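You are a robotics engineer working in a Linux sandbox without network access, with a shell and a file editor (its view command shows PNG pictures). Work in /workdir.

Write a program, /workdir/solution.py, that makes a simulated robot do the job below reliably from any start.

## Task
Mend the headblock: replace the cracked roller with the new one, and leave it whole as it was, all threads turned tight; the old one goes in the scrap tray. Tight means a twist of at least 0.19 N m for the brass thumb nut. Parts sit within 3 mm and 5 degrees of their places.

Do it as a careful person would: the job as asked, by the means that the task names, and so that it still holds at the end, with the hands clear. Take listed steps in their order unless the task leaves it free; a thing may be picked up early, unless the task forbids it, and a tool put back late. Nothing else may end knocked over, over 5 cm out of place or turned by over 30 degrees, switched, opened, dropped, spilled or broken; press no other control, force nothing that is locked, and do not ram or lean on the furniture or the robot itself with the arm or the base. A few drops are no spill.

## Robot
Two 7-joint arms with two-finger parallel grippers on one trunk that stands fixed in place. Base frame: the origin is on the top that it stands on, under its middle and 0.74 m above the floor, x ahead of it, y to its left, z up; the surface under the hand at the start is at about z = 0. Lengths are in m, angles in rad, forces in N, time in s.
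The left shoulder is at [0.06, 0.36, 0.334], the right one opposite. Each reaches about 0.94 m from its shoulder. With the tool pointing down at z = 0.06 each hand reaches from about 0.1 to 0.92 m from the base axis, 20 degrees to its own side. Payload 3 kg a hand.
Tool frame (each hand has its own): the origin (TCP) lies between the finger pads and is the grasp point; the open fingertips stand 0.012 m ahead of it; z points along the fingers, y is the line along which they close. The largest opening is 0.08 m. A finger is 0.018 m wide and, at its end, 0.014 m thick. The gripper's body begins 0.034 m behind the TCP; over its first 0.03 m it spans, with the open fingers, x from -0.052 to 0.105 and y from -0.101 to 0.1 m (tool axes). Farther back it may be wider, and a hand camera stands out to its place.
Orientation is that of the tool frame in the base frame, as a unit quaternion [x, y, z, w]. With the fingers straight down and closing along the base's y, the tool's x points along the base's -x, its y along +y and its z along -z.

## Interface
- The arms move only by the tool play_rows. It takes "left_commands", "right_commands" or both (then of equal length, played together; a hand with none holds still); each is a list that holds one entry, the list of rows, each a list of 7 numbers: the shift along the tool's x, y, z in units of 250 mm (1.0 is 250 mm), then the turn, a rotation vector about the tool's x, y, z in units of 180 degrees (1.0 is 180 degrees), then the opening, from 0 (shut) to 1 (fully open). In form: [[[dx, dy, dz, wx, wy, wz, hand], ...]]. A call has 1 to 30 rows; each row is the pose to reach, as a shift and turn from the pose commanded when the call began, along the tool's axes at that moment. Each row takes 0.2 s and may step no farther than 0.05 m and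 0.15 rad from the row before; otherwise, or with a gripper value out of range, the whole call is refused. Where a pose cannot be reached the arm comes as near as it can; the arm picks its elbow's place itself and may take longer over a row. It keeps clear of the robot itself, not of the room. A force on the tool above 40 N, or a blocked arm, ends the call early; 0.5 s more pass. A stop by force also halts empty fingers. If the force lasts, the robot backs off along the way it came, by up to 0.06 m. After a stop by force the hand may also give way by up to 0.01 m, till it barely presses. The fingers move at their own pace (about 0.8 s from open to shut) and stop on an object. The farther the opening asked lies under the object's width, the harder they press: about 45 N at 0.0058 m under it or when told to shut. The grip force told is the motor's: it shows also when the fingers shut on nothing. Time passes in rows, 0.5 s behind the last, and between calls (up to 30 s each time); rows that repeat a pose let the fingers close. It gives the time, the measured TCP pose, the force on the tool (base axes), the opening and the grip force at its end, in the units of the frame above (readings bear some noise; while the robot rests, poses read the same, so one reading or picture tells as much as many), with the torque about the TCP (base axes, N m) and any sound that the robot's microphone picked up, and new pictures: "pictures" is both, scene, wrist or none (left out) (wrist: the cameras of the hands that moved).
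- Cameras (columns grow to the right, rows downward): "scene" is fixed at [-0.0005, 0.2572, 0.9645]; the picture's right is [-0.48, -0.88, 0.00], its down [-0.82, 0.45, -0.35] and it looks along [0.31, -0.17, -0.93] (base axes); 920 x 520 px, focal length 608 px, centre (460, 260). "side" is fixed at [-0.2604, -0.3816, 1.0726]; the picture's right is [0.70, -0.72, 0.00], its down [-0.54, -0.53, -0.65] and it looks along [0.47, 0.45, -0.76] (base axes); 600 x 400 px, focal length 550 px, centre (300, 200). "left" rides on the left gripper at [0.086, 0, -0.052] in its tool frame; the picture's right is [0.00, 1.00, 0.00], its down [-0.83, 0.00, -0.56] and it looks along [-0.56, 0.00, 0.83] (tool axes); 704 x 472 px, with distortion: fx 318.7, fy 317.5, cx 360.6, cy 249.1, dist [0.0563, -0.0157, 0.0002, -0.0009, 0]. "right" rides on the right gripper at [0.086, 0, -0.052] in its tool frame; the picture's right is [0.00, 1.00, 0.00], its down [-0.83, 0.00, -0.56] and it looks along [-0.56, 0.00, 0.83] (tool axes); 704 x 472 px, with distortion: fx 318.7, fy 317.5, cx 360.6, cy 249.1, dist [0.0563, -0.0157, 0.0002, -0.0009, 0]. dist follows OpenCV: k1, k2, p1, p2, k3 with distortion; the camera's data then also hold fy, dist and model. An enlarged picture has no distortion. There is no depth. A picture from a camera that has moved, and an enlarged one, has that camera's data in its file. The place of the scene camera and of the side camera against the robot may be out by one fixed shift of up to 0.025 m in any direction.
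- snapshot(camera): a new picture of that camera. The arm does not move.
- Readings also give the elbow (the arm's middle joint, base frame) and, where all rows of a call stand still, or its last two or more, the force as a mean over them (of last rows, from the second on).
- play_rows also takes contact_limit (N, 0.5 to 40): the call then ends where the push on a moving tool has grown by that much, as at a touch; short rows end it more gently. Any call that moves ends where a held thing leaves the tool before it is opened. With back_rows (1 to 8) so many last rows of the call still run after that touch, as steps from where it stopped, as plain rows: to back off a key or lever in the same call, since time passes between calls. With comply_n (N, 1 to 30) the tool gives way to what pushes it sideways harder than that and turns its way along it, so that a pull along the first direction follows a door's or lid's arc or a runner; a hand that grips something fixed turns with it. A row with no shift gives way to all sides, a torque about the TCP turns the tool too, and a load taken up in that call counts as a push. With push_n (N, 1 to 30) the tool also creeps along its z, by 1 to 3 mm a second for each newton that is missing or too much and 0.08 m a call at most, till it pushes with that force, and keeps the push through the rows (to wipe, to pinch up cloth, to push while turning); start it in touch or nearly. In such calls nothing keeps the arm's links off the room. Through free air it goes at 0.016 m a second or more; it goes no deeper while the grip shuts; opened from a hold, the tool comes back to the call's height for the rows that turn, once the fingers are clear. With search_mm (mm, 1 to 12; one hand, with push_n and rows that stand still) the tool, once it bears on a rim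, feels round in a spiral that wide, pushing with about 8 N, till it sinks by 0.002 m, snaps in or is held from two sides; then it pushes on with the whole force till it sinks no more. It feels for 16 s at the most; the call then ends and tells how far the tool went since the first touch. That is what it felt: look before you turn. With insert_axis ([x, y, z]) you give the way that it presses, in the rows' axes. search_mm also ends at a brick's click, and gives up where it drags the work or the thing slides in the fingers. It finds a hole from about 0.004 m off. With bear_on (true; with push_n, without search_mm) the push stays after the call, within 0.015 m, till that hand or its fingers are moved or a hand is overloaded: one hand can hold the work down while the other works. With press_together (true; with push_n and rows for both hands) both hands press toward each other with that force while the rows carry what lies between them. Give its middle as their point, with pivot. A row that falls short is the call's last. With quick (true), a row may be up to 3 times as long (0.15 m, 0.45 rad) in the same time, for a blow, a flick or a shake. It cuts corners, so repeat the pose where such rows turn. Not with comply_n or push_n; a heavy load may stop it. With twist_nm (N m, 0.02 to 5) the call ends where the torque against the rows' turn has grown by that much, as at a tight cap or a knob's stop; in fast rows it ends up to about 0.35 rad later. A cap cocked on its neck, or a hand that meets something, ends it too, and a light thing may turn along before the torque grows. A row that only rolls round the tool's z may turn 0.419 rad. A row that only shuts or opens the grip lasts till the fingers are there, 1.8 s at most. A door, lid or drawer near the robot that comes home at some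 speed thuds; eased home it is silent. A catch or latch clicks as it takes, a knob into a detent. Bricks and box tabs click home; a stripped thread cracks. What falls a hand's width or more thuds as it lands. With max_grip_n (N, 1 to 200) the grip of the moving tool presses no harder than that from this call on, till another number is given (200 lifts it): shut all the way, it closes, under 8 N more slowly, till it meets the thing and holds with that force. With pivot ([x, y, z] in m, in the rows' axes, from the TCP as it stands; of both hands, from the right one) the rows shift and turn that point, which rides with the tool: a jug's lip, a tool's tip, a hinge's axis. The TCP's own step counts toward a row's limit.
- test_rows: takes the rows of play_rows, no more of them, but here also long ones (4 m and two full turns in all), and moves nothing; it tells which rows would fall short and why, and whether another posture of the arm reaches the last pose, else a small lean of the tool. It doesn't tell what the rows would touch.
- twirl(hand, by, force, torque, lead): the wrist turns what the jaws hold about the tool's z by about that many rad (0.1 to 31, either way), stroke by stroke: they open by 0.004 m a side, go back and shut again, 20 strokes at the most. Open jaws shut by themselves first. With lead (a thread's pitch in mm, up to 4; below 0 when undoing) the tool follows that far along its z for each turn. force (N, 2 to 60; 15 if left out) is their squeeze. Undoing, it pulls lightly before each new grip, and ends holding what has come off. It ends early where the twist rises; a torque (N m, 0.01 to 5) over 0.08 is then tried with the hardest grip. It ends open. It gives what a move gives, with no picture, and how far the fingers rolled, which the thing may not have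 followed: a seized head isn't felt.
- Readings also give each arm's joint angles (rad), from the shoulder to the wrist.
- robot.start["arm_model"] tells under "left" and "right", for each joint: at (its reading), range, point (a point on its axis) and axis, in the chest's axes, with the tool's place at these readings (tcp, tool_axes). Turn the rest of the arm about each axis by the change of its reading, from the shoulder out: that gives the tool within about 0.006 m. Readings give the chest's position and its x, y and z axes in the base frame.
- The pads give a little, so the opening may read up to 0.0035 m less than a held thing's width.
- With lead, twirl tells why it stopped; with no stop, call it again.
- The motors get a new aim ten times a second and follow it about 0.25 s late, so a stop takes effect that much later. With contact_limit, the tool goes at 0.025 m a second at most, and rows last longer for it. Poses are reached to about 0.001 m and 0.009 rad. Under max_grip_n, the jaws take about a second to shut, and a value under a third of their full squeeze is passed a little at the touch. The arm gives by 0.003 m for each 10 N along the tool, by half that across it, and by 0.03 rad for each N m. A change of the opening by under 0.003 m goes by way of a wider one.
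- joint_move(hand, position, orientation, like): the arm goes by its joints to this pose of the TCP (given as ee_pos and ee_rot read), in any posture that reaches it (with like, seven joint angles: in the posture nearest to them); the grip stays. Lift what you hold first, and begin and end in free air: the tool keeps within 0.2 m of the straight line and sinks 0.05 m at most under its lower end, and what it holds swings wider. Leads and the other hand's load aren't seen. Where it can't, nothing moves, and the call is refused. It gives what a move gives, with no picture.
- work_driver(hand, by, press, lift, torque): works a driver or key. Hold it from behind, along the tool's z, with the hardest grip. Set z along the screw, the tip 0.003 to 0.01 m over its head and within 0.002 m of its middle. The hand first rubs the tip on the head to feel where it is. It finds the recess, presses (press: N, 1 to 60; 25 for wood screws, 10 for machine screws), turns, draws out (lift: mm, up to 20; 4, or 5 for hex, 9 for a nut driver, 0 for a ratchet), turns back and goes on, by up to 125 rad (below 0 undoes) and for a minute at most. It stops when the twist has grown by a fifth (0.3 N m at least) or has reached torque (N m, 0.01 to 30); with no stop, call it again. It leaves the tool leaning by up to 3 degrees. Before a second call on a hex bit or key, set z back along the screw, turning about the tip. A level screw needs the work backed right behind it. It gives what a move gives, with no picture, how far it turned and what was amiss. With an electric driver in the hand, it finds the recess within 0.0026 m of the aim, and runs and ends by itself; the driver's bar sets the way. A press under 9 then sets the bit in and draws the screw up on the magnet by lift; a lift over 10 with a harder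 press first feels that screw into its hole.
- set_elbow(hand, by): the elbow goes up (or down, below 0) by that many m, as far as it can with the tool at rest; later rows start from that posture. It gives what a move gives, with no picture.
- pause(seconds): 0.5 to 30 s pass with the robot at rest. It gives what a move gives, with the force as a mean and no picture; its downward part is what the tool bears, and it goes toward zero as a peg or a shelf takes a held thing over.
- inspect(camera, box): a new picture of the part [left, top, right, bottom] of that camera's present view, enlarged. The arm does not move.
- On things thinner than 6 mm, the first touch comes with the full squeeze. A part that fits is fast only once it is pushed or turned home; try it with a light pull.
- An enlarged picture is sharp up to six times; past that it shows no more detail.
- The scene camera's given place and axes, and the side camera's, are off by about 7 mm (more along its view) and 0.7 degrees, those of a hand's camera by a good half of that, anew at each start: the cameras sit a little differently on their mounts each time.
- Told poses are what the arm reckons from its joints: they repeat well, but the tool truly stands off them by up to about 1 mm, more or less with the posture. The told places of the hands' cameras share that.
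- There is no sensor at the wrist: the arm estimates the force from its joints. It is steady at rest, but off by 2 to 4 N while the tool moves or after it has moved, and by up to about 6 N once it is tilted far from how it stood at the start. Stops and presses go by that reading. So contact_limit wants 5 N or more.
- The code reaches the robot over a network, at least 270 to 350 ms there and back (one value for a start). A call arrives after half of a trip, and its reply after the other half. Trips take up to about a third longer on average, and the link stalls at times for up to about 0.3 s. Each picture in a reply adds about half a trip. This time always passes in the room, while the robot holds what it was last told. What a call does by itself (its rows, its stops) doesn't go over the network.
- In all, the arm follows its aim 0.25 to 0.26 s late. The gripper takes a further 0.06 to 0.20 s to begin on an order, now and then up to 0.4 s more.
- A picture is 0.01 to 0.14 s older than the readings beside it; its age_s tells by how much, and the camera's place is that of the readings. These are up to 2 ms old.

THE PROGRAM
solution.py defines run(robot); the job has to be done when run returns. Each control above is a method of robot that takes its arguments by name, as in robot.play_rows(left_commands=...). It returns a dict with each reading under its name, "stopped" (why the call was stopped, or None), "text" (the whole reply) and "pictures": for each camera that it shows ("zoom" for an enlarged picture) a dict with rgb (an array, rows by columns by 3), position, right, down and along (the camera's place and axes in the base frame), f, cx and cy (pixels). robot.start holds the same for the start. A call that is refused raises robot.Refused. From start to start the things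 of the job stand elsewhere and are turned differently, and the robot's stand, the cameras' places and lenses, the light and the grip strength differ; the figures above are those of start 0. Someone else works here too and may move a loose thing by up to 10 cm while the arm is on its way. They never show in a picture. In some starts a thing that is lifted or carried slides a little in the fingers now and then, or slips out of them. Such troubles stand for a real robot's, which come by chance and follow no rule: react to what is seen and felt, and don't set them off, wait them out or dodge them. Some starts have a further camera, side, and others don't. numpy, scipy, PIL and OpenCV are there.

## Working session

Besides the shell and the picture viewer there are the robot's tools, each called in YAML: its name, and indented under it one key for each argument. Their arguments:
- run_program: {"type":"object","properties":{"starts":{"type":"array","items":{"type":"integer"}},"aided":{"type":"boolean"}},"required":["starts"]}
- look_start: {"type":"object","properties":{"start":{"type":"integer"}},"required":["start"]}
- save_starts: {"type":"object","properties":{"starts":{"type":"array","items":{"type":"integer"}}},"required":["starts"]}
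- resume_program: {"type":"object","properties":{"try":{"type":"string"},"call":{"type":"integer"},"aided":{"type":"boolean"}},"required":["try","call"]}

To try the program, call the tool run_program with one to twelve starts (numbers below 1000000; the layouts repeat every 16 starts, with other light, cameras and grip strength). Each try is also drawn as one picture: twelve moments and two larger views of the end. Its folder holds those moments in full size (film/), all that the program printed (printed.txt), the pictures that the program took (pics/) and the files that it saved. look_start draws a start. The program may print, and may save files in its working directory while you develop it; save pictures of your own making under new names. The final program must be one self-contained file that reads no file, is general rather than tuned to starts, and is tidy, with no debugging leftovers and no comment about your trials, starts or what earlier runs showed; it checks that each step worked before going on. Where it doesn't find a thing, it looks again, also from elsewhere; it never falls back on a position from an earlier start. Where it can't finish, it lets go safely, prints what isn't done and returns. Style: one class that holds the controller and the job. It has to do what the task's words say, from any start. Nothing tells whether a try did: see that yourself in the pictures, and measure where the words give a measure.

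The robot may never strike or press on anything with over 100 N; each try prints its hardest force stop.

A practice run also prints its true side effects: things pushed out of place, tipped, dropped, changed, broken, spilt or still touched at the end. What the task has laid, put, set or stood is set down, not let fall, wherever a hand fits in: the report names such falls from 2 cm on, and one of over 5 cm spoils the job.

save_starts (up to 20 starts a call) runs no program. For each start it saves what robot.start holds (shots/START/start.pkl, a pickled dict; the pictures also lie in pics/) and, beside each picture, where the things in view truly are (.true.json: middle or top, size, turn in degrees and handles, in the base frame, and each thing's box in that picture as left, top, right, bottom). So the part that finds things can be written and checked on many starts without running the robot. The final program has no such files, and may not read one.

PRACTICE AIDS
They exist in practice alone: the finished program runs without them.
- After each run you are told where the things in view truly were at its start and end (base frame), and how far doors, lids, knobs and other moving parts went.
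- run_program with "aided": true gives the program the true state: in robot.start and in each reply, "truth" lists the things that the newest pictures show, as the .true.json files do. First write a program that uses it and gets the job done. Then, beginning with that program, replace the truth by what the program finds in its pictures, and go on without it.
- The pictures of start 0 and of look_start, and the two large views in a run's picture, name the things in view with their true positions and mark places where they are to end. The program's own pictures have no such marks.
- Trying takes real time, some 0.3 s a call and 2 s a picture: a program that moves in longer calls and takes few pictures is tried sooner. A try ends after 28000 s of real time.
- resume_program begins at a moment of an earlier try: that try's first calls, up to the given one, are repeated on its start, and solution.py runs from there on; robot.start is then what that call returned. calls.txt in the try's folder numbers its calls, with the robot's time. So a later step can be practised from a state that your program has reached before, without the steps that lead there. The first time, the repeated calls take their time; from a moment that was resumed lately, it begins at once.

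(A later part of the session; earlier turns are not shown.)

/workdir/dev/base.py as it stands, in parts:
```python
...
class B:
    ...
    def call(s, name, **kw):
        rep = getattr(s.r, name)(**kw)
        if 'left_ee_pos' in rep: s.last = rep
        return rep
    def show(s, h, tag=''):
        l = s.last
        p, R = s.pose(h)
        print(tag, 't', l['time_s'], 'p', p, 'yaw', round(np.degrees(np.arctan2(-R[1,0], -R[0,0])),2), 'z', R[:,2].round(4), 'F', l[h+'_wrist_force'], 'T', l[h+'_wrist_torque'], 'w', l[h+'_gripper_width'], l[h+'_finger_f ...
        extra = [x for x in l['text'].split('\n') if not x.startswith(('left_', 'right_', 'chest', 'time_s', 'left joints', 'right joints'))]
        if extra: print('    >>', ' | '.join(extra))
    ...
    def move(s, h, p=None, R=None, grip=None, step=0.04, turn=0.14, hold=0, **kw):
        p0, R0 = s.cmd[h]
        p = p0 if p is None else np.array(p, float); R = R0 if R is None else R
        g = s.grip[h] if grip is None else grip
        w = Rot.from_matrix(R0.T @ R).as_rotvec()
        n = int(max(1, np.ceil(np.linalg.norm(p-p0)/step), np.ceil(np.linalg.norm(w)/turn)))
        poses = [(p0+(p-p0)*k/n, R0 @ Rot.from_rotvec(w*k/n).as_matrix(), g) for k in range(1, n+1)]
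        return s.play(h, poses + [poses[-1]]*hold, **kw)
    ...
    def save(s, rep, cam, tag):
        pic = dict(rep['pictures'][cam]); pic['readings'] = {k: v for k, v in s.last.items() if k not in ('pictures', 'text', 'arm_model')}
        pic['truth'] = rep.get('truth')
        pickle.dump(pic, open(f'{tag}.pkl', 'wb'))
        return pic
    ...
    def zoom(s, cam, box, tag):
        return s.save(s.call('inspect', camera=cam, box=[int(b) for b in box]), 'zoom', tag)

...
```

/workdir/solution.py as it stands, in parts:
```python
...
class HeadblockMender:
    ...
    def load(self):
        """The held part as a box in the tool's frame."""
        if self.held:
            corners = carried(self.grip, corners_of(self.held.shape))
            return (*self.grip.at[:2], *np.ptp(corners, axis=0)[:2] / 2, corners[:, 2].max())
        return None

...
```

View /workdir/tmp/a.png

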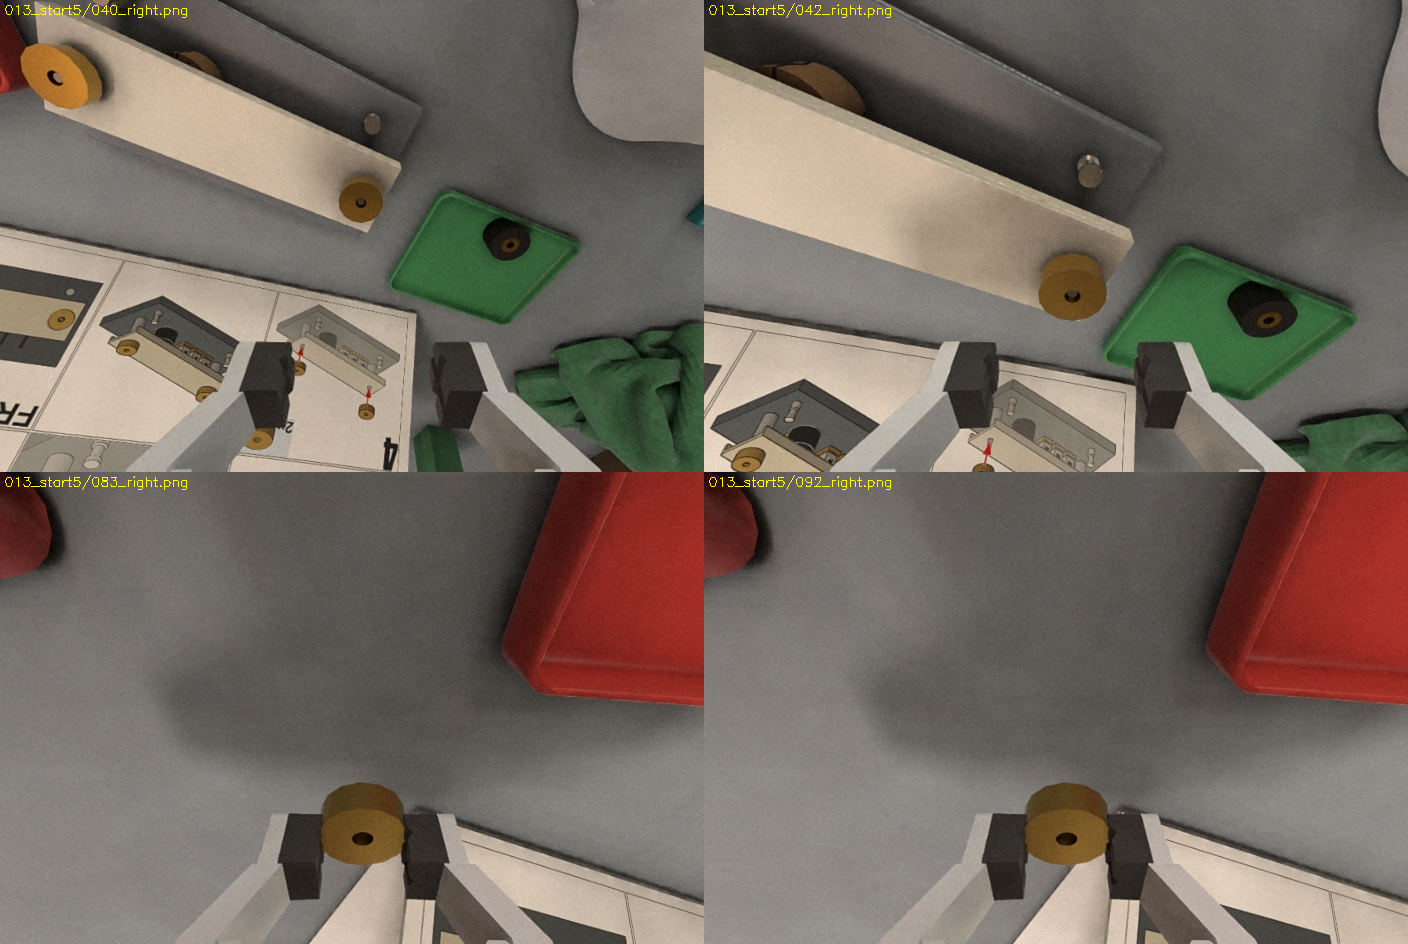

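```bash
cd /workdir; cat dev/base.py; grep -n "" runs/013_start5/log.txt | sed -n 28,52p | cut -c1-200
```

```text
import numpy as np, cv2, pickle, json
from scipy.spatial.transform import Rotation as Rot

def down(yaw, lean=0.0):
    """tool pointing down; yaw 0: tool x along base -x; lean turns about the tool's y"""
    return Rot.from_euler('z', yaw).as_matrix() @ np.diag([-1., 1., -1.]) @ Rot.from_euler('y', lean).as_matrix()

class B:
    def __init__(s, robot):
        s.r = robot; s.last = robot.start; s.grip = {h: min(1., robot.start[h+'_gripper_width']/0.08) for h in ('left','right')}; s.n = 0
        s.cmd = {h: s.pose(h) for h in ('left','right')}
    def pose(s, h):
        return np.array(s.last[h+'_ee_pos']), Rot.from_quat(s.last[h+'_ee_rot']).as_matrix()
    def call(s, name, **kw):
        rep = getattr(s.r, name)(**kw)
        if 'left_ee_pos' in rep: s.last = rep
        return rep
    def show(s, h, tag=''):
        l = s.last
        p, R = s.pose(h)
        print(tag, 't', l['time_s'], 'p', p, 'yaw', round(np.degrees(np.arctan2(-R[1,0], -R[0,0])),2), 'z', R[:,2].round(4), 'F', l[h+'_wrist_force'], 'T', l[h+'_wrist_torque'], 'w', l[h+'_gripper_width'], l[h+'_finger_force'], 'q', l[h+'_joint angles'], 'stop', l['stopped'])
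        extra = [x for x in l['text'].split('\n') if not x.startswith(('left_', 'right_', 'chest', 'time_s', 'left joints', 'right joints'))]
        if extra: print('    >>', ' | '.join(extra))
    def sync(s, h, g=1.0):
        p, R = s.pose(h); cp, cR = s.cmd[h]
        s.cmd[h] = (cp + g*(p-cp), cR @ Rot.from_rotvec(g*Rot.from_matrix(cR.T @ R).as_rotvec()).as_matrix())
    def rows(s, h, poses):
        p0, R0 = s.cmd[h]
        return [[[float(x) for x in (*(R0.T @ (p-p0)/0.25), *(Rot.from_matrix(R0.T @ R).as_rotvec()/np.pi), g)] for p, R, g in poses]]
    def play(s, h, poses, **kw):
        for i in range(0, len(poses), 30):
            part = poses[i:i+30]
            rep = s.call('play_rows', **{h+'_commands': s.rows(h, part)}, **kw)
            s.cmd[h] = part[-1][:2]; s.grip[h] = part[-1][2]
            if rep['stopped'] or 'push_n' in kw or np.linalg.norm(s.pose(h)[0]-s.cmd[h][0]) > 0.004: s.sync(h); break
        return rep
    def move(s, h, p=None, R=None, grip=None, step=0.04, turn=0.14, hold=0, **kw):
        p0, R0 = s.cmd[h]
        p = p0 if p is None else np.array(p, float); R = R0 if R is None else R
        g = s.grip[h] if grip is None else grip
        w = Rot.from_matrix(R0.T @ R).as_rotvec()
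        n = int(max(1, np.ceil(np.linalg.norm(p-p0)/step), np.ceil(np.linalg.norm(w)/turn)))
        poses = [(p0+(p-p0)*k/n, R0 @ Rot.from_rotvec(w*k/n).as_matrix(), g) for k in range(1, n+1)]
        return s.play(h, poses + [poses[-1]]*hold, **kw)
    go = move
    def test(s, h, poses):
        return s.call('test_rows', **{h+'_commands': s.rows(h, [(np.array(p), R, 1.0) for p, R in poses])})['text']
    def save(s, rep, cam, tag):
        pic = dict(rep['pictures'][cam]); pic['readings'] = {k: v for k, v in s.last.items() if k not in ('pictures', 'text', 'arm_model')}
        pic['truth'] = rep.get('truth')
        pickle.dump(pic, open(f'{tag}.pkl', 'wb'))
        return pic
    def snap(s, cam, tag):
        return s.save(s.call('snapshot', camera=cam), cam, tag)
    def zoom(s, cam, box, tag):
        return s.save(s.call('inspect', camera=cam, box=[int(b) for b in box]), 'zoom', tag)

def project(pic, P):
    d = np.asarray(P, float) - pic['position']
    z = d @ pic['along']; x = d @ pic['right'] / z; y = d @ pic['down'] / z
    if 'dist' in pic:
        k1, k2, p1, p2, k3 = pic['dist']; r2 = x*x+y*y; g = 1+k1*r2+k2*r2*r2+k3*r2**3
        x, y = x*g+2*p1*x*y+p2*(r2+2*x*x), y*g+p1*(r2+2*y*y)+2*p2*x*y
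    return np.stack([pic['cx']+pic['f']*x, pic['cy']+pic.get('fy', pic['f'])*y], -1)

def things(rep, name):
    t = rep['truth']
    if isinstance(t, dict): t = t['things']
    return [x for x in t if x['name'] == name]
28:37.2 sight ['LEAFLET'] | [0.462  0.1196 0.    ] c1.09 q0.52 | [ 0.4738  0.0141 -0.0002] c0.68 q0.39 | [ 0.4548  0.1222 -0.0001] c0.60 q0.11
29:37.2 sight ['SCRAP_TRAY'] | [ 0.2281 -0.087  -0.    ] c1.00 q0.83 | [ 0.2187 -0.0865 -0.0002] c0.89 q0.36 | [ 0.2314 -0.0892 -0.0001] c0.77 q0.15
30:37.2 sight ['SPARES_TRAY'] | [0.2636 0.3394 0.    ] c0.93 q0.78 | [0.3676 0.553  0.    ] c0.42 q0.19 | [0.3701 0.5475 0.    ] c0.42 q0.19
31:37.2 sight ['NEW_ROLLER'] | [0.2263 0.3423 0.0121] c1.16 q0.92 | [ 0.0692 -0.4936  0.0119] c0.63 q0.27 | [ 0.3184 -0.4906  0.012 ] c0.62 q0.12
32:37.2 STEP take off the first nut
33:37.2 plan 1 margin 0.033 room 0.044 [0.2172 0.2029 0.0725] yaw 22
34:44.8 look 10 [0.2177 0.2026 0.193 ]
35:44.8 sight ['COVER'] | [0.216  0.1216 0.0525] c0.78 q0.81 | [0.346  0.0892 0.0524] c0.86 q0.36 | [0.3329 0.2045 0.0526] c0.66 q0.34
36:47.1 look 11 [0.2178 0.1997 0.1125]
37:47.1 fetch nut q 0.90 [0.2175 0.2027 0.0651] [-0.0334  3.0411  0.0782] true off [-0.5 -0.3  0.1]
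38:50.5 lower gap 0.3 [0.3 0.2 2. ]
39:52.5 width 0.0246 33.1 [ 0.1 -0.2  1.4]
40:60.8 regrip 0.0244 [0.2175 0.2024 0.0738] [0.1 0.2 0.9] 0.15
41:69.0 regrip 0.0244 [0.2178 0.2024 0.0741] [-0.2 -0.2  0.8] -0.01
42:77.7 regrip 0.0244 [0.2175 0.2023 0.075 ] [1.5 0.6 1.3] 0.05
43:86.4 regrip 0.0244 [0.2177 0.2025 0.0757] [ 0.1 -0.3  1.1] 0.11
44:95.3 regrip 0.0244 [0.2176 0.2024 0.0765] [0.5 0.3 1.3] 0.03
45:104.0 regrip 0.0244 [0.2176 0.2025 0.0775] [-0.3 -0.6  1.7] 0.08
46:112.7 regrip 0.0244 [0.2174 0.2023 0.0781] [-0.2 -1.   1.2] -0.01
47:121.9 regrip 0.0244 [0.2172 0.2023 0.0789] [0.8 0.1 1.3] 0.03
48:126.3 pull 1.699999999999993 [ 0.3 -0.3 -0.1]
49:128.7 plan 49 margin 0.047 room 0.023 [ 0.3603 -0.1498  0.0208] yaw 30
50:137.3 look 12 [ 0.3601 -0.1496  0.0649]
51:137.3 grip nut q 0.06 [-0.0686  0.0089 -0.1159 -0.0007  0.0366 -0.    ] w 0.0242
52:141.1 stop stopped in row 4 (right hand): the force on the tool changed by as much as was asked; the commanded pose now lies on the row's line, as far along as the tool got [ 0.3608 -0.1502  0.0215
```

```bash
cd /workdir; cp solution.py tmp/solution_013.py; cat > dev/e10.py <<'EOF'
def run(robot):
    b=B(robot); h='right'; b.grip[h]=0.0
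    b.show(h,'start')
    def tr(rep):
        return [(t['centre'],t.get('tilt')) for t in (rep.get('truth') or []) if 'nut' in t['name']]
    b.zoom(h,(260,260,460,420),'z0'); print(tr(b.last))
    for k,dz in enumerate((0.004,0.004,0.01,0.01,0.03,0.05)):
        rep=b.move(h,b.cmd[h][0]+[0,0,dz],step=0.01); b.show(h,f'up{k}')
        r=b.call('inspect',camera=h,box=[260,260,460,420]); b.save(r,'zoom',f'z{k+1}'); print(tr(r))
EOF
cat dev/base.py dev/e10.py > solution.py
```

```text
(no output)
```

resume_program:
  try: "013_start0"
  call: 56
  aided: true

```text
start 0: the program ran to its end; ended at 135 s after 13 calls; force stops 0; side effects: none; picture: runs/014_start0/film.png
truly, at the start (base frame, m): headblock middle [0.311, 0.155, 0.035], turned -96.0 degrees; new roller middle [0.209, 0.159, 0.01], turned -91.0 degrees; head cover middle [0.311, 0.155, 0.053], turned -96.0 degrees; brass thumb nut middle [0.319, 0.233, 0.065], turned -96.0 degrees; brass thumb nut middle [0.303, 0.078, 0.065], turned -96.0 degrees; cracked roller middle [0.296, 0.121, 0.034], turned -96.0 degrees; scrap tray top [0.183, -0.045, 0.004], turned -176.0 degrees; headblock leaflet middle [0.501, 0.133, 0.133], turned -88.0 degrees; green tile block middle [0.51, 0.46, 0.048], turned 89.0 degrees; green tour shirt middle [0.293, 0.591, 0.032], its own corners (two of the hem, then the upper outer ends) [[0.214, 0.587, 0.001], [0.286, 0.595, 0.001], [0.342, 0.493, 0.001], [0.238, 0.668, 0.001]], the middle of its top edge [0.377, 0.569, 0.005], 20% lying open; step three key middle [0.477, 0.789, 0.123], slid to -0.0 (shut 0.0, open 0.003); step two key middle [0.435, 0.789, 0.123], slid to -0.0 (shut 0.0, open 0.003); step four key middle [0.519, 0.789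, 0.123], slid to -0.0 (shut 0.0, open 0.003); step one key middle [0.393, 0.789, 0.123], slid to -0.0 (shut 0.0, open 0.003); step five key middle [0.561, 0.789, 0.123], slid to -0.0 (shut 0.0, open 0.003); step six key middle [0.603, 0.789, 0.123], slid to -0.0 (shut 0.0, open 0.003)
truly, at the end (base frame, m): headblock middle [0.311, 0.155, 0.035], turned -96.0 degrees; new roller middle [0.209, 0.159, 0.01], turned -91.0 degrees; head cover middle [0.311, 0.155, 0.053], turned -96.0 degrees; brass thumb nut middle [0.319, 0.233, 0.071], turned 180.0 degrees; brass thumb nut middle [0.303, 0.077, 0.065], turned -96.0 degrees; cracked roller middle [0.296, 0.12, 0.034], turned -96.0 degrees; scrap tray top [0.183, -0.045, 0.004], turned -176.0 degrees; headblock leaflet middle [0.501, 0.133, 0.133], turned -88.0 degrees; green spares tray middle [0.22, 0.361, 0.006], turned -78.0 degrees; green tile block middle [0.51, 0.46, 0.048], turned 89.0 degrees; scrap tray middle [0.183, -0.045, 0.014], turned -176.0 degrees; green tour shirt middle [0.293, 0.591, 0.032], its own corners (two of the hem, then the upper outer ends) [[0.214, 0.587, 0.001], [0.286, 0.595, 0.001], [0.342, 0.493, 0.001], [0.238, 0.668, 0.001]], the middle of its top edge [0.377, 0.569, 0.005], 20% lying open; step five key middle [0.561, 0.789, 0.123], slid to -0.0 (shut 0.0, open 0.003); step six key middle [0.603, 0.789, 0.123], slid to -0.0 (shut 0.0, open 0.003)
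truly, parts that move: step three key slides from 0 (shut) to 3 (open) mm: -0 at the start, -0 to -0 on the way, -0 at the end; step two key slides from 0 (shut) to 3 (open) mm: -0 at the start, -0 to -0 on the way, -0 at the end; step four key slides from 0 (shut) to 3 (open) mm: -0 at the start, -0 to -0 on the way, -0 at the end; step one key slides from 0 (shut) to 3 (open) mm: -0 at the start, -0 to -0 on the way, -0 at the end; step five key slides from 0 (shut) to 3 (open) mm: -0 at the start, -0 to -0 on the way, -0 at the end; step six key slides from 0 (shut) to 3 (open) mm: -0 at the start, -0 to -0 on the way, -0 at the end
start t 123.5 p [0.3186 0.2326 0.0811] yaw -67.57 z [ 0.0055  0.0011 -1.    ] F [-0.6, 0.7, -0.8] T [-0.03, 0.12, 0.05] w 0.0246 30.5 q [0.328, 0.986, 0.969, 1.763, -0.997, 0.965, -3.382] stop None
[([0.319, 0.233, 0.074], 0), ([0.303, 0.077, 0.065], 0)]
up0 t 125.0 p [0.3183 0.2323 0.0844] yaw -67.57 z [ 0.0055  0.0011 -1.    ] F [-0.7, 0.7, -1.4] T [0.03, 0.07, 0.09] w 0.0246 30.4 q [0.325, 0.981, 0.974, 1.765, -0.991, 0.969, -3.386] stop None
[([0.319, 0.233, 0.077], 0), ([0.303, 0.077, 0.065], 0)]
up1 t 126.6 p [0.3185 0.2322 0.0886] yaw -67.57 z [ 0.0055  0.0011 -1.    ] F [-1.0, 0.1, -1.6] T [-0.03, 0.11, 0.02] w 0.0254 0.5 q [0.321, 0.974, 0.979, 1.766, -0.986, 0.974, -3.388] stop None
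[([0.319, 0.233, 0.071], 0), ([0.303, 0.077, 0.065], 0)]
up2 t 128.5 p [0.3196 0.2334 0.1   ] yaw -67.57 z [ 0.0072 -0.     -1.    ] F [-1.5, 0.7, -1.5] T [-0.07, -0.11, 0.16] w 0.0 30.6 q [0.312, 0.958, 0.993, 1.766, -0.97, 0.988, -3.396] stop stopped in row 1 (right hand): the held thing left the tool; the commanded pose is now the measured one
    >> stopped in row 1 (right hand): the held thing left the tool; the commanded pose is now the measured one
[([0.319, 0.233, 0.071], 0), ([0.303, 0.077, 0.065], 0)]
up3 t 130.0 p [0.3192 0.2332 0.1091] yaw -67.57 z [ 0.0067  0.0028 -1.    ] F [-1.2, 0.6, -1.5] T [0.03, 0.03, 0.08] w 0.0 30.3 q [0.304, 0.944, 1.007, 1.77, -0.958, 0.998, -3.402] stop None
[([0.319, 0.233, 0.071], 0), ([0.303, 0.077, 0.065], 0)]
up4 t 132.2 p [0.3192 0.2329 0.1396] yaw -67.57 z [ 0.0067  0.0028 -1.    ] F [-0.8, 0.8, -2.5] T [0.13, 0.03, 0.11] w 0.0 30.1 q [0.278, 0.901, 1.049, 1.777, -0.918, 1.035, -3.419] stop None
[([0.319, 0.233, 0.071], 0), ([0.303, 0.077, 0.065], 0)]
up5 t 134.5 p [0.319  0.2333 0.1894] yaw -67.57 z [ 0.0067  0.0028 -1.    ] F [-0.2, 0.6, -0.7] T [0.03, 0.11, -0.07] w 0.0 30.3 q [0.241, 0.834, 1.119, 1.768, -0.85, 1.103, -3.451] stop None
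[([0.319, 0.233, 0.071], 0), ([0.303, 0.077, 0.065], 0)]
```

```bash
cd /workdir; cat > dev/e11.py <<'EOF'
def run(robot):
    b=B(robot); h='right'
    b.show(h,'start')
    def t(rows):
        try: print(b.call('test_rows',right_commands=[rows])['text'][:400])
        except robot.Refused as e: print('refused',e)
    base=[[0,0,0.08/.25,0,0,0,.5],[0,0,0.12/.25,0,0,0,.5]]
    turns=-np.arange(1,13)/8
    t(base+[[0,0,.48,0,0,float(a),.5] for a in turns])
    t(base+[[0,0,.48,0,0,float((a+1)%2-1),.5] for a in turns])
    t(base+[[0,0,.48,0,0,float(a),.5] for a in turns[:8]])
    t(base+[[0,0,.48,0,0,float(a),.5] for a in turns[:4]])
    t(base)
    print(robot.start['right_joint angles'])
EOF
cat dev/base.py dev/e11.py > solution.py; python3 - <<'EOF'
import pickle
s=pickle.load(open('/workdir/shots/0/start.pkl','rb'))
print(s['arm_model']['right']['range'], s['arm_model']['left']['range'])
EOF
```

```text
[[-2.86234, 2.86234], [-1.72788, 1.72788], [-2.86234, 2.86234], [0.10472, 3.03687], [-2.86234, 2.86234], [-0.57596, 3.12414], [-3.64774, 2.07694]] [[-2.86234, 2.86234], [-1.72788, 1.72788], [-2.86234, 2.86234], [0.10472, 3.03687], [-2.86234, 2.86234], [-0.57596, 3.12414], [-3.64774, 2.07694]]
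```

resume_program:
  try: "013_start0"
  call: 62

```text
start 0: the program ran to its end; ended at 139 s after 5 calls; force stops 0; side effects: none; picture: runs/015_start0/film.png
truly, at the start (base frame, m): headblock middle [0.311, 0.155, 0.035], turned -96.0 degrees; new roller middle [0.209, 0.159, 0.01], turned -91.0 degrees; head cover middle [0.311, 0.155, 0.053], turned -96.0 degrees; brass thumb nut middle [0.319, 0.233, 0.065], turned -96.0 degrees; brass thumb nut middle [0.303, 0.078, 0.065], turned -96.0 degrees; cracked roller middle [0.296, 0.121, 0.034], turned -96.0 degrees; scrap tray top [0.183, -0.045, 0.004], turned -176.0 degrees; headblock leaflet middle [0.501, 0.133, 0.133], turned -88.0 degrees; green tile block middle [0.51, 0.46, 0.048], turned 89.0 degrees; green tour shirt middle [0.293, 0.591, 0.032], its own corners (two of the hem, then the upper outer ends) [[0.214, 0.587, 0.001], [0.286, 0.595, 0.001], [0.342, 0.493, 0.001], [0.238, 0.668, 0.001]], the middle of its top edge [0.377, 0.569, 0.005], 20% lying open; step three key middle [0.477, 0.789, 0.123], slid to -0.0 (shut 0.0, open 0.003); step two key middle [0.435, 0.789, 0.123], slid to -0.0 (shut 0.0, open 0.003); step four key middle [0.519, 0.789, 0.123], slid to -0.0 (shut 0.0, open 0.003); step one key middle [0.393, 0.789, 0.123], slid to -0.0 (shut 0.0, open 0.003); step five key middle [0.561, 0.789, 0.123], slid to -0.0 (shut 0.0, open 0.003); step six key middle [0.603, 0.789, 0.123], slid to -0.0 (shut 0.0, open 0.003)
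truly, at the end (base frame, m): headblock middle [0.311, 0.155, 0.035], turned -96.0 degrees; new roller middle [0.209, 0.159, 0.01], turned -91.0 degrees; head cover middle [0.311, 0.155, 0.053], turned -96.0 degrees; brass thumb nut middle [0.319, 0.233, 0.071], turned 180.0 degrees; brass thumb nut middle [0.303, 0.077, 0.065], turned -96.0 degrees; cracked roller middle [0.296, 0.12, 0.034], turned -96.0 degrees; scrap tray top [0.183, -0.045, 0.004], turned -176.0 degrees; headblock leaflet middle [0.501, 0.133, 0.133], turned -88.0 degrees; scrap tray middle [0.183, -0.045, 0.014], turned -176.0 degrees; green spares tray middle [0.22, 0.361, 0.006], turned -78.0 degrees; green tile block middle [0.51, 0.46, 0.048], turned 89.0 degrees; step five key middle [0.561, 0.789, 0.123], slid to -0.0 (shut 0.0, open 0.003); step six key middle [0.603, 0.789, 0.123], slid to -0.0 (shut 0.0, open 0.003)
truly, parts that move: step three key slides from 0 (shut) to 3 (open) mm: -0 at the start, -0 to -0 on the way, -0 at the end; step two key slides from 0 (shut) to 3 (open) mm: -0 at the start, -0 to -0 on the way, -0 at the end; step four key slides from 0 (shut) to 3 (open) mm: -0 at the start, -0 to -0 on the way, -0 at the end; step one key slides from 0 (shut) to 3 (open) mm: -0 at the start, -0 to -0 on the way, -0 at the end; step five key slides from 0 (shut) to 3 (open) mm: -0 at the start, -0 to -0 on the way, -0 at the end; step six key slides from 0 (shut) to 3 (open) mm: -0 at the start, -0 to -0 on the way, -0 at the end
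start t 137.1 p [0.3053 0.0818 0.1924] yaw -22.73 z [-8.0e-04 -3.9e-03 -1.0e+00] F [-0.1, 2.0, -2.2] T [-0.18, 0.2, 0.01] w 0.0402 0.0 q [0.572, 0.096, 0.489, 2.363, -0.072, 0.698, 1.511] stop None
every row is in reach
right hand would fall short: row 11, 12, 13, 14 (row 11: the arm would meet the robot's body; short by 0.0 m and 1.379 rad; another posture of the arm reaches the last pose)
every row is in reach
every row is in reach
every row is in reach
[0.572, 0.096, 0.489, 2.363, -0.072, 0.698, 1.511]
```

```bash
cd /workdir
ls runs; cut -c1-150 runs/011_start0/printed.txt | head -n 60; cat dev/e8.py
```

```text
002_start0
003_start0
004_start0
005_start0
005_start2
006_start0
007_start0
008_start0
009_start0
010_start0
011_start0
012_start3
012_start5
012_start7
012_start9
013_start0
013_start5
014_start0
015_start0
start -53.9 [-6.7, -4.0, -1.4] 0.24 0.0246 [(0.035, -96.0), (0.065, -30.0)] []
opened -53.7 [-1.7, -0.1, -1.9] 0.12 0.0367 [(0.035, -96.0), (0.065, -30.0)] []
back 125.6 [-1.8, 1.0, -2.0] 0.14 0.0367 [(0.035, -96.0), (0.065, -30.0)] []
shut 125.7 [-4.4, -2.4, 0.6] 0.39 0.0246 [(0.035, -96.0), (0.065, -30.0)] []
cmd 125.4 125.3 [-3.0, -3.1, -0.3] 0.59 0.0246 [(0.035, -96.0), (0.065, -30.0)] []
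cmd 124.2 124.2 [-2.2, -3.8, 0.3] 0.48 0.0246 [(0.035, -96.0), (0.065, -31.0)] []
cmd 123.1 122.8 [-4.3, -3.7, -1.3] 0.73 0.0246 [(0.035, -96.0), (0.065, -33.0)] []
cmd 121.9 122.0 [-4.7, -3.6, 0.0] 0.62 0.0246 [(0.035, -96.0), (0.065, -33.0)] []
cmd 120.8 120.8 [-5.5, -4.2, -1.1] 0.64 0.0246 [(0.035, -96.0), (0.065, -34.0)] []
cmd 119.6 119.6 [-5.5, -3.9, -0.5] 0.61 0.0246 [(0.035, -96.0), (0.065, -35.0)] []
cmd 116.2 116.4 [-6.2, -4.3, -1.0] 0.73 0.0246 [(0.035, -96.0), (0.065, -38.0)] []
cmd 112.7 112.8 [-6.4, -4.6, 0.7] 0.57 0.025 [(0.035, -96.0), (0.065, -39.0)] []
cmd 109.3 109.4 [-6.6, -3.0, -1.9] 0.76 0.0254 [(0.035, -96.0), (0.065, -39.0)] []
cmd 105.9 105.6 [-6.1, -3.6, -2.0] 0.42 0.0257 [(0.035, -96.0), (0.065, -39.0)] []
cmd 102.4 102.3 [-5.4, -3.0, -1.3] 0.55 0.0257 [(0.035, -96.0), (0.065, -40.0)] []
cmd 99.0 98.8 [-7.0, -3.2, -2.7] 0.46 0.0261 [(0.035, -96.0), (0.065, -40.0)] []
cmd 95.6 95.1 [-6.4, -3.0, -2.5] 0.2 0.0261 [(0.035, -96.0), (0.065, -40.0)] []
cmd 92.1 91.3 [-6.4, 1.1, -2.3] 0.24 0.0261 [(0.035, -96.0), (0.065, -40.0)] []
cmd 88.7 87.7 [-6.8, -2.5, -1.2] 0.2 0.0257 [(0.035, -96.0), (0.065, -40.0)] []
cmd 85.2 84.2 [-5.1, 0.4, -1.1] -0.02 0.0254 [(0.035, -96.0), (0.065, -40.0)] []
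cmd 81.8 80.7 [-5.9, 0.0, -1.3] -0.17 0.025 [(0.035, -96.0), (0.065, -40.0)] []
cmd 78.4 77.2 [-5.6, 0.4, -2.5] -0.02 0.0246 [(0.035, -96.0), (0.065, -40.0)] []
cmd 74.9 74.1 [-5.9, 0.2, -3.1] 0.27 0.0242 [(0.035, -96.0), (0.065, -40.0)] []
cmd 71.5 71.4 [-4.9, 0.4, -2.3] 0.63 0.0242 [(0.035, -96.0), (0.065, -40.0)] []
cmd 68.1 68.2 [-3.5, 0.3, -1.9] 0.56 0.0246 [(0.035, -96.0), (0.065, -40.0)] []
cmd 64.6 64.5 [-5.1, 0.5, -1.3] 0.56 0.025 [(0.035, -96.0), (0.065, -41.0)] []
def run(robot):
    b = B(robot); h = 'right'; b.grip[h] = 0.0
    def tr():
        return [(t['centre'][2], t['yaw']) for t in b.last['truth'] if t['name'] in ('brass thumb nut','headblock') and t['centre'][2] > 0.02]
    def yaw(): R = b.pose(h)[1]; return np.arctan2(-R[1,0], -R[0,0])
    def sh(tag):
        ex = [x for x in b.last['text'].split('\n') if not x.startswith(('left', 'right', 'chest', 'time_s'))]
        print(tag, round(np.degrees(yaw()),1), b.last[h+'_wrist_force'], b.last[h+'_wrist_torque'][2], b.last[h+'_gripper_width'], tr(), ex)
    st = np.array([0.3029,0.0772,0.072])
    b.call('pause', seconds=1); sh('start')
    y = np.radians(-53.5+180); st = np.array([0.3025,0.078,0.072])
    b.move(h, grip=0.45); b.call('pause', seconds=1); sh('opened'); b.move(h, R=down(0.7)); b.move(h, st, down(y)); sh('back'); b.move(h, grip=0.0, max_grip_n=60); sh('shut')
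    for i in range(22):
        y -= 0.02 if i < 6 else 0.06
        b.move(h, st, down(y)); sh(f'cmd {np.degrees(y):.1f}')
```

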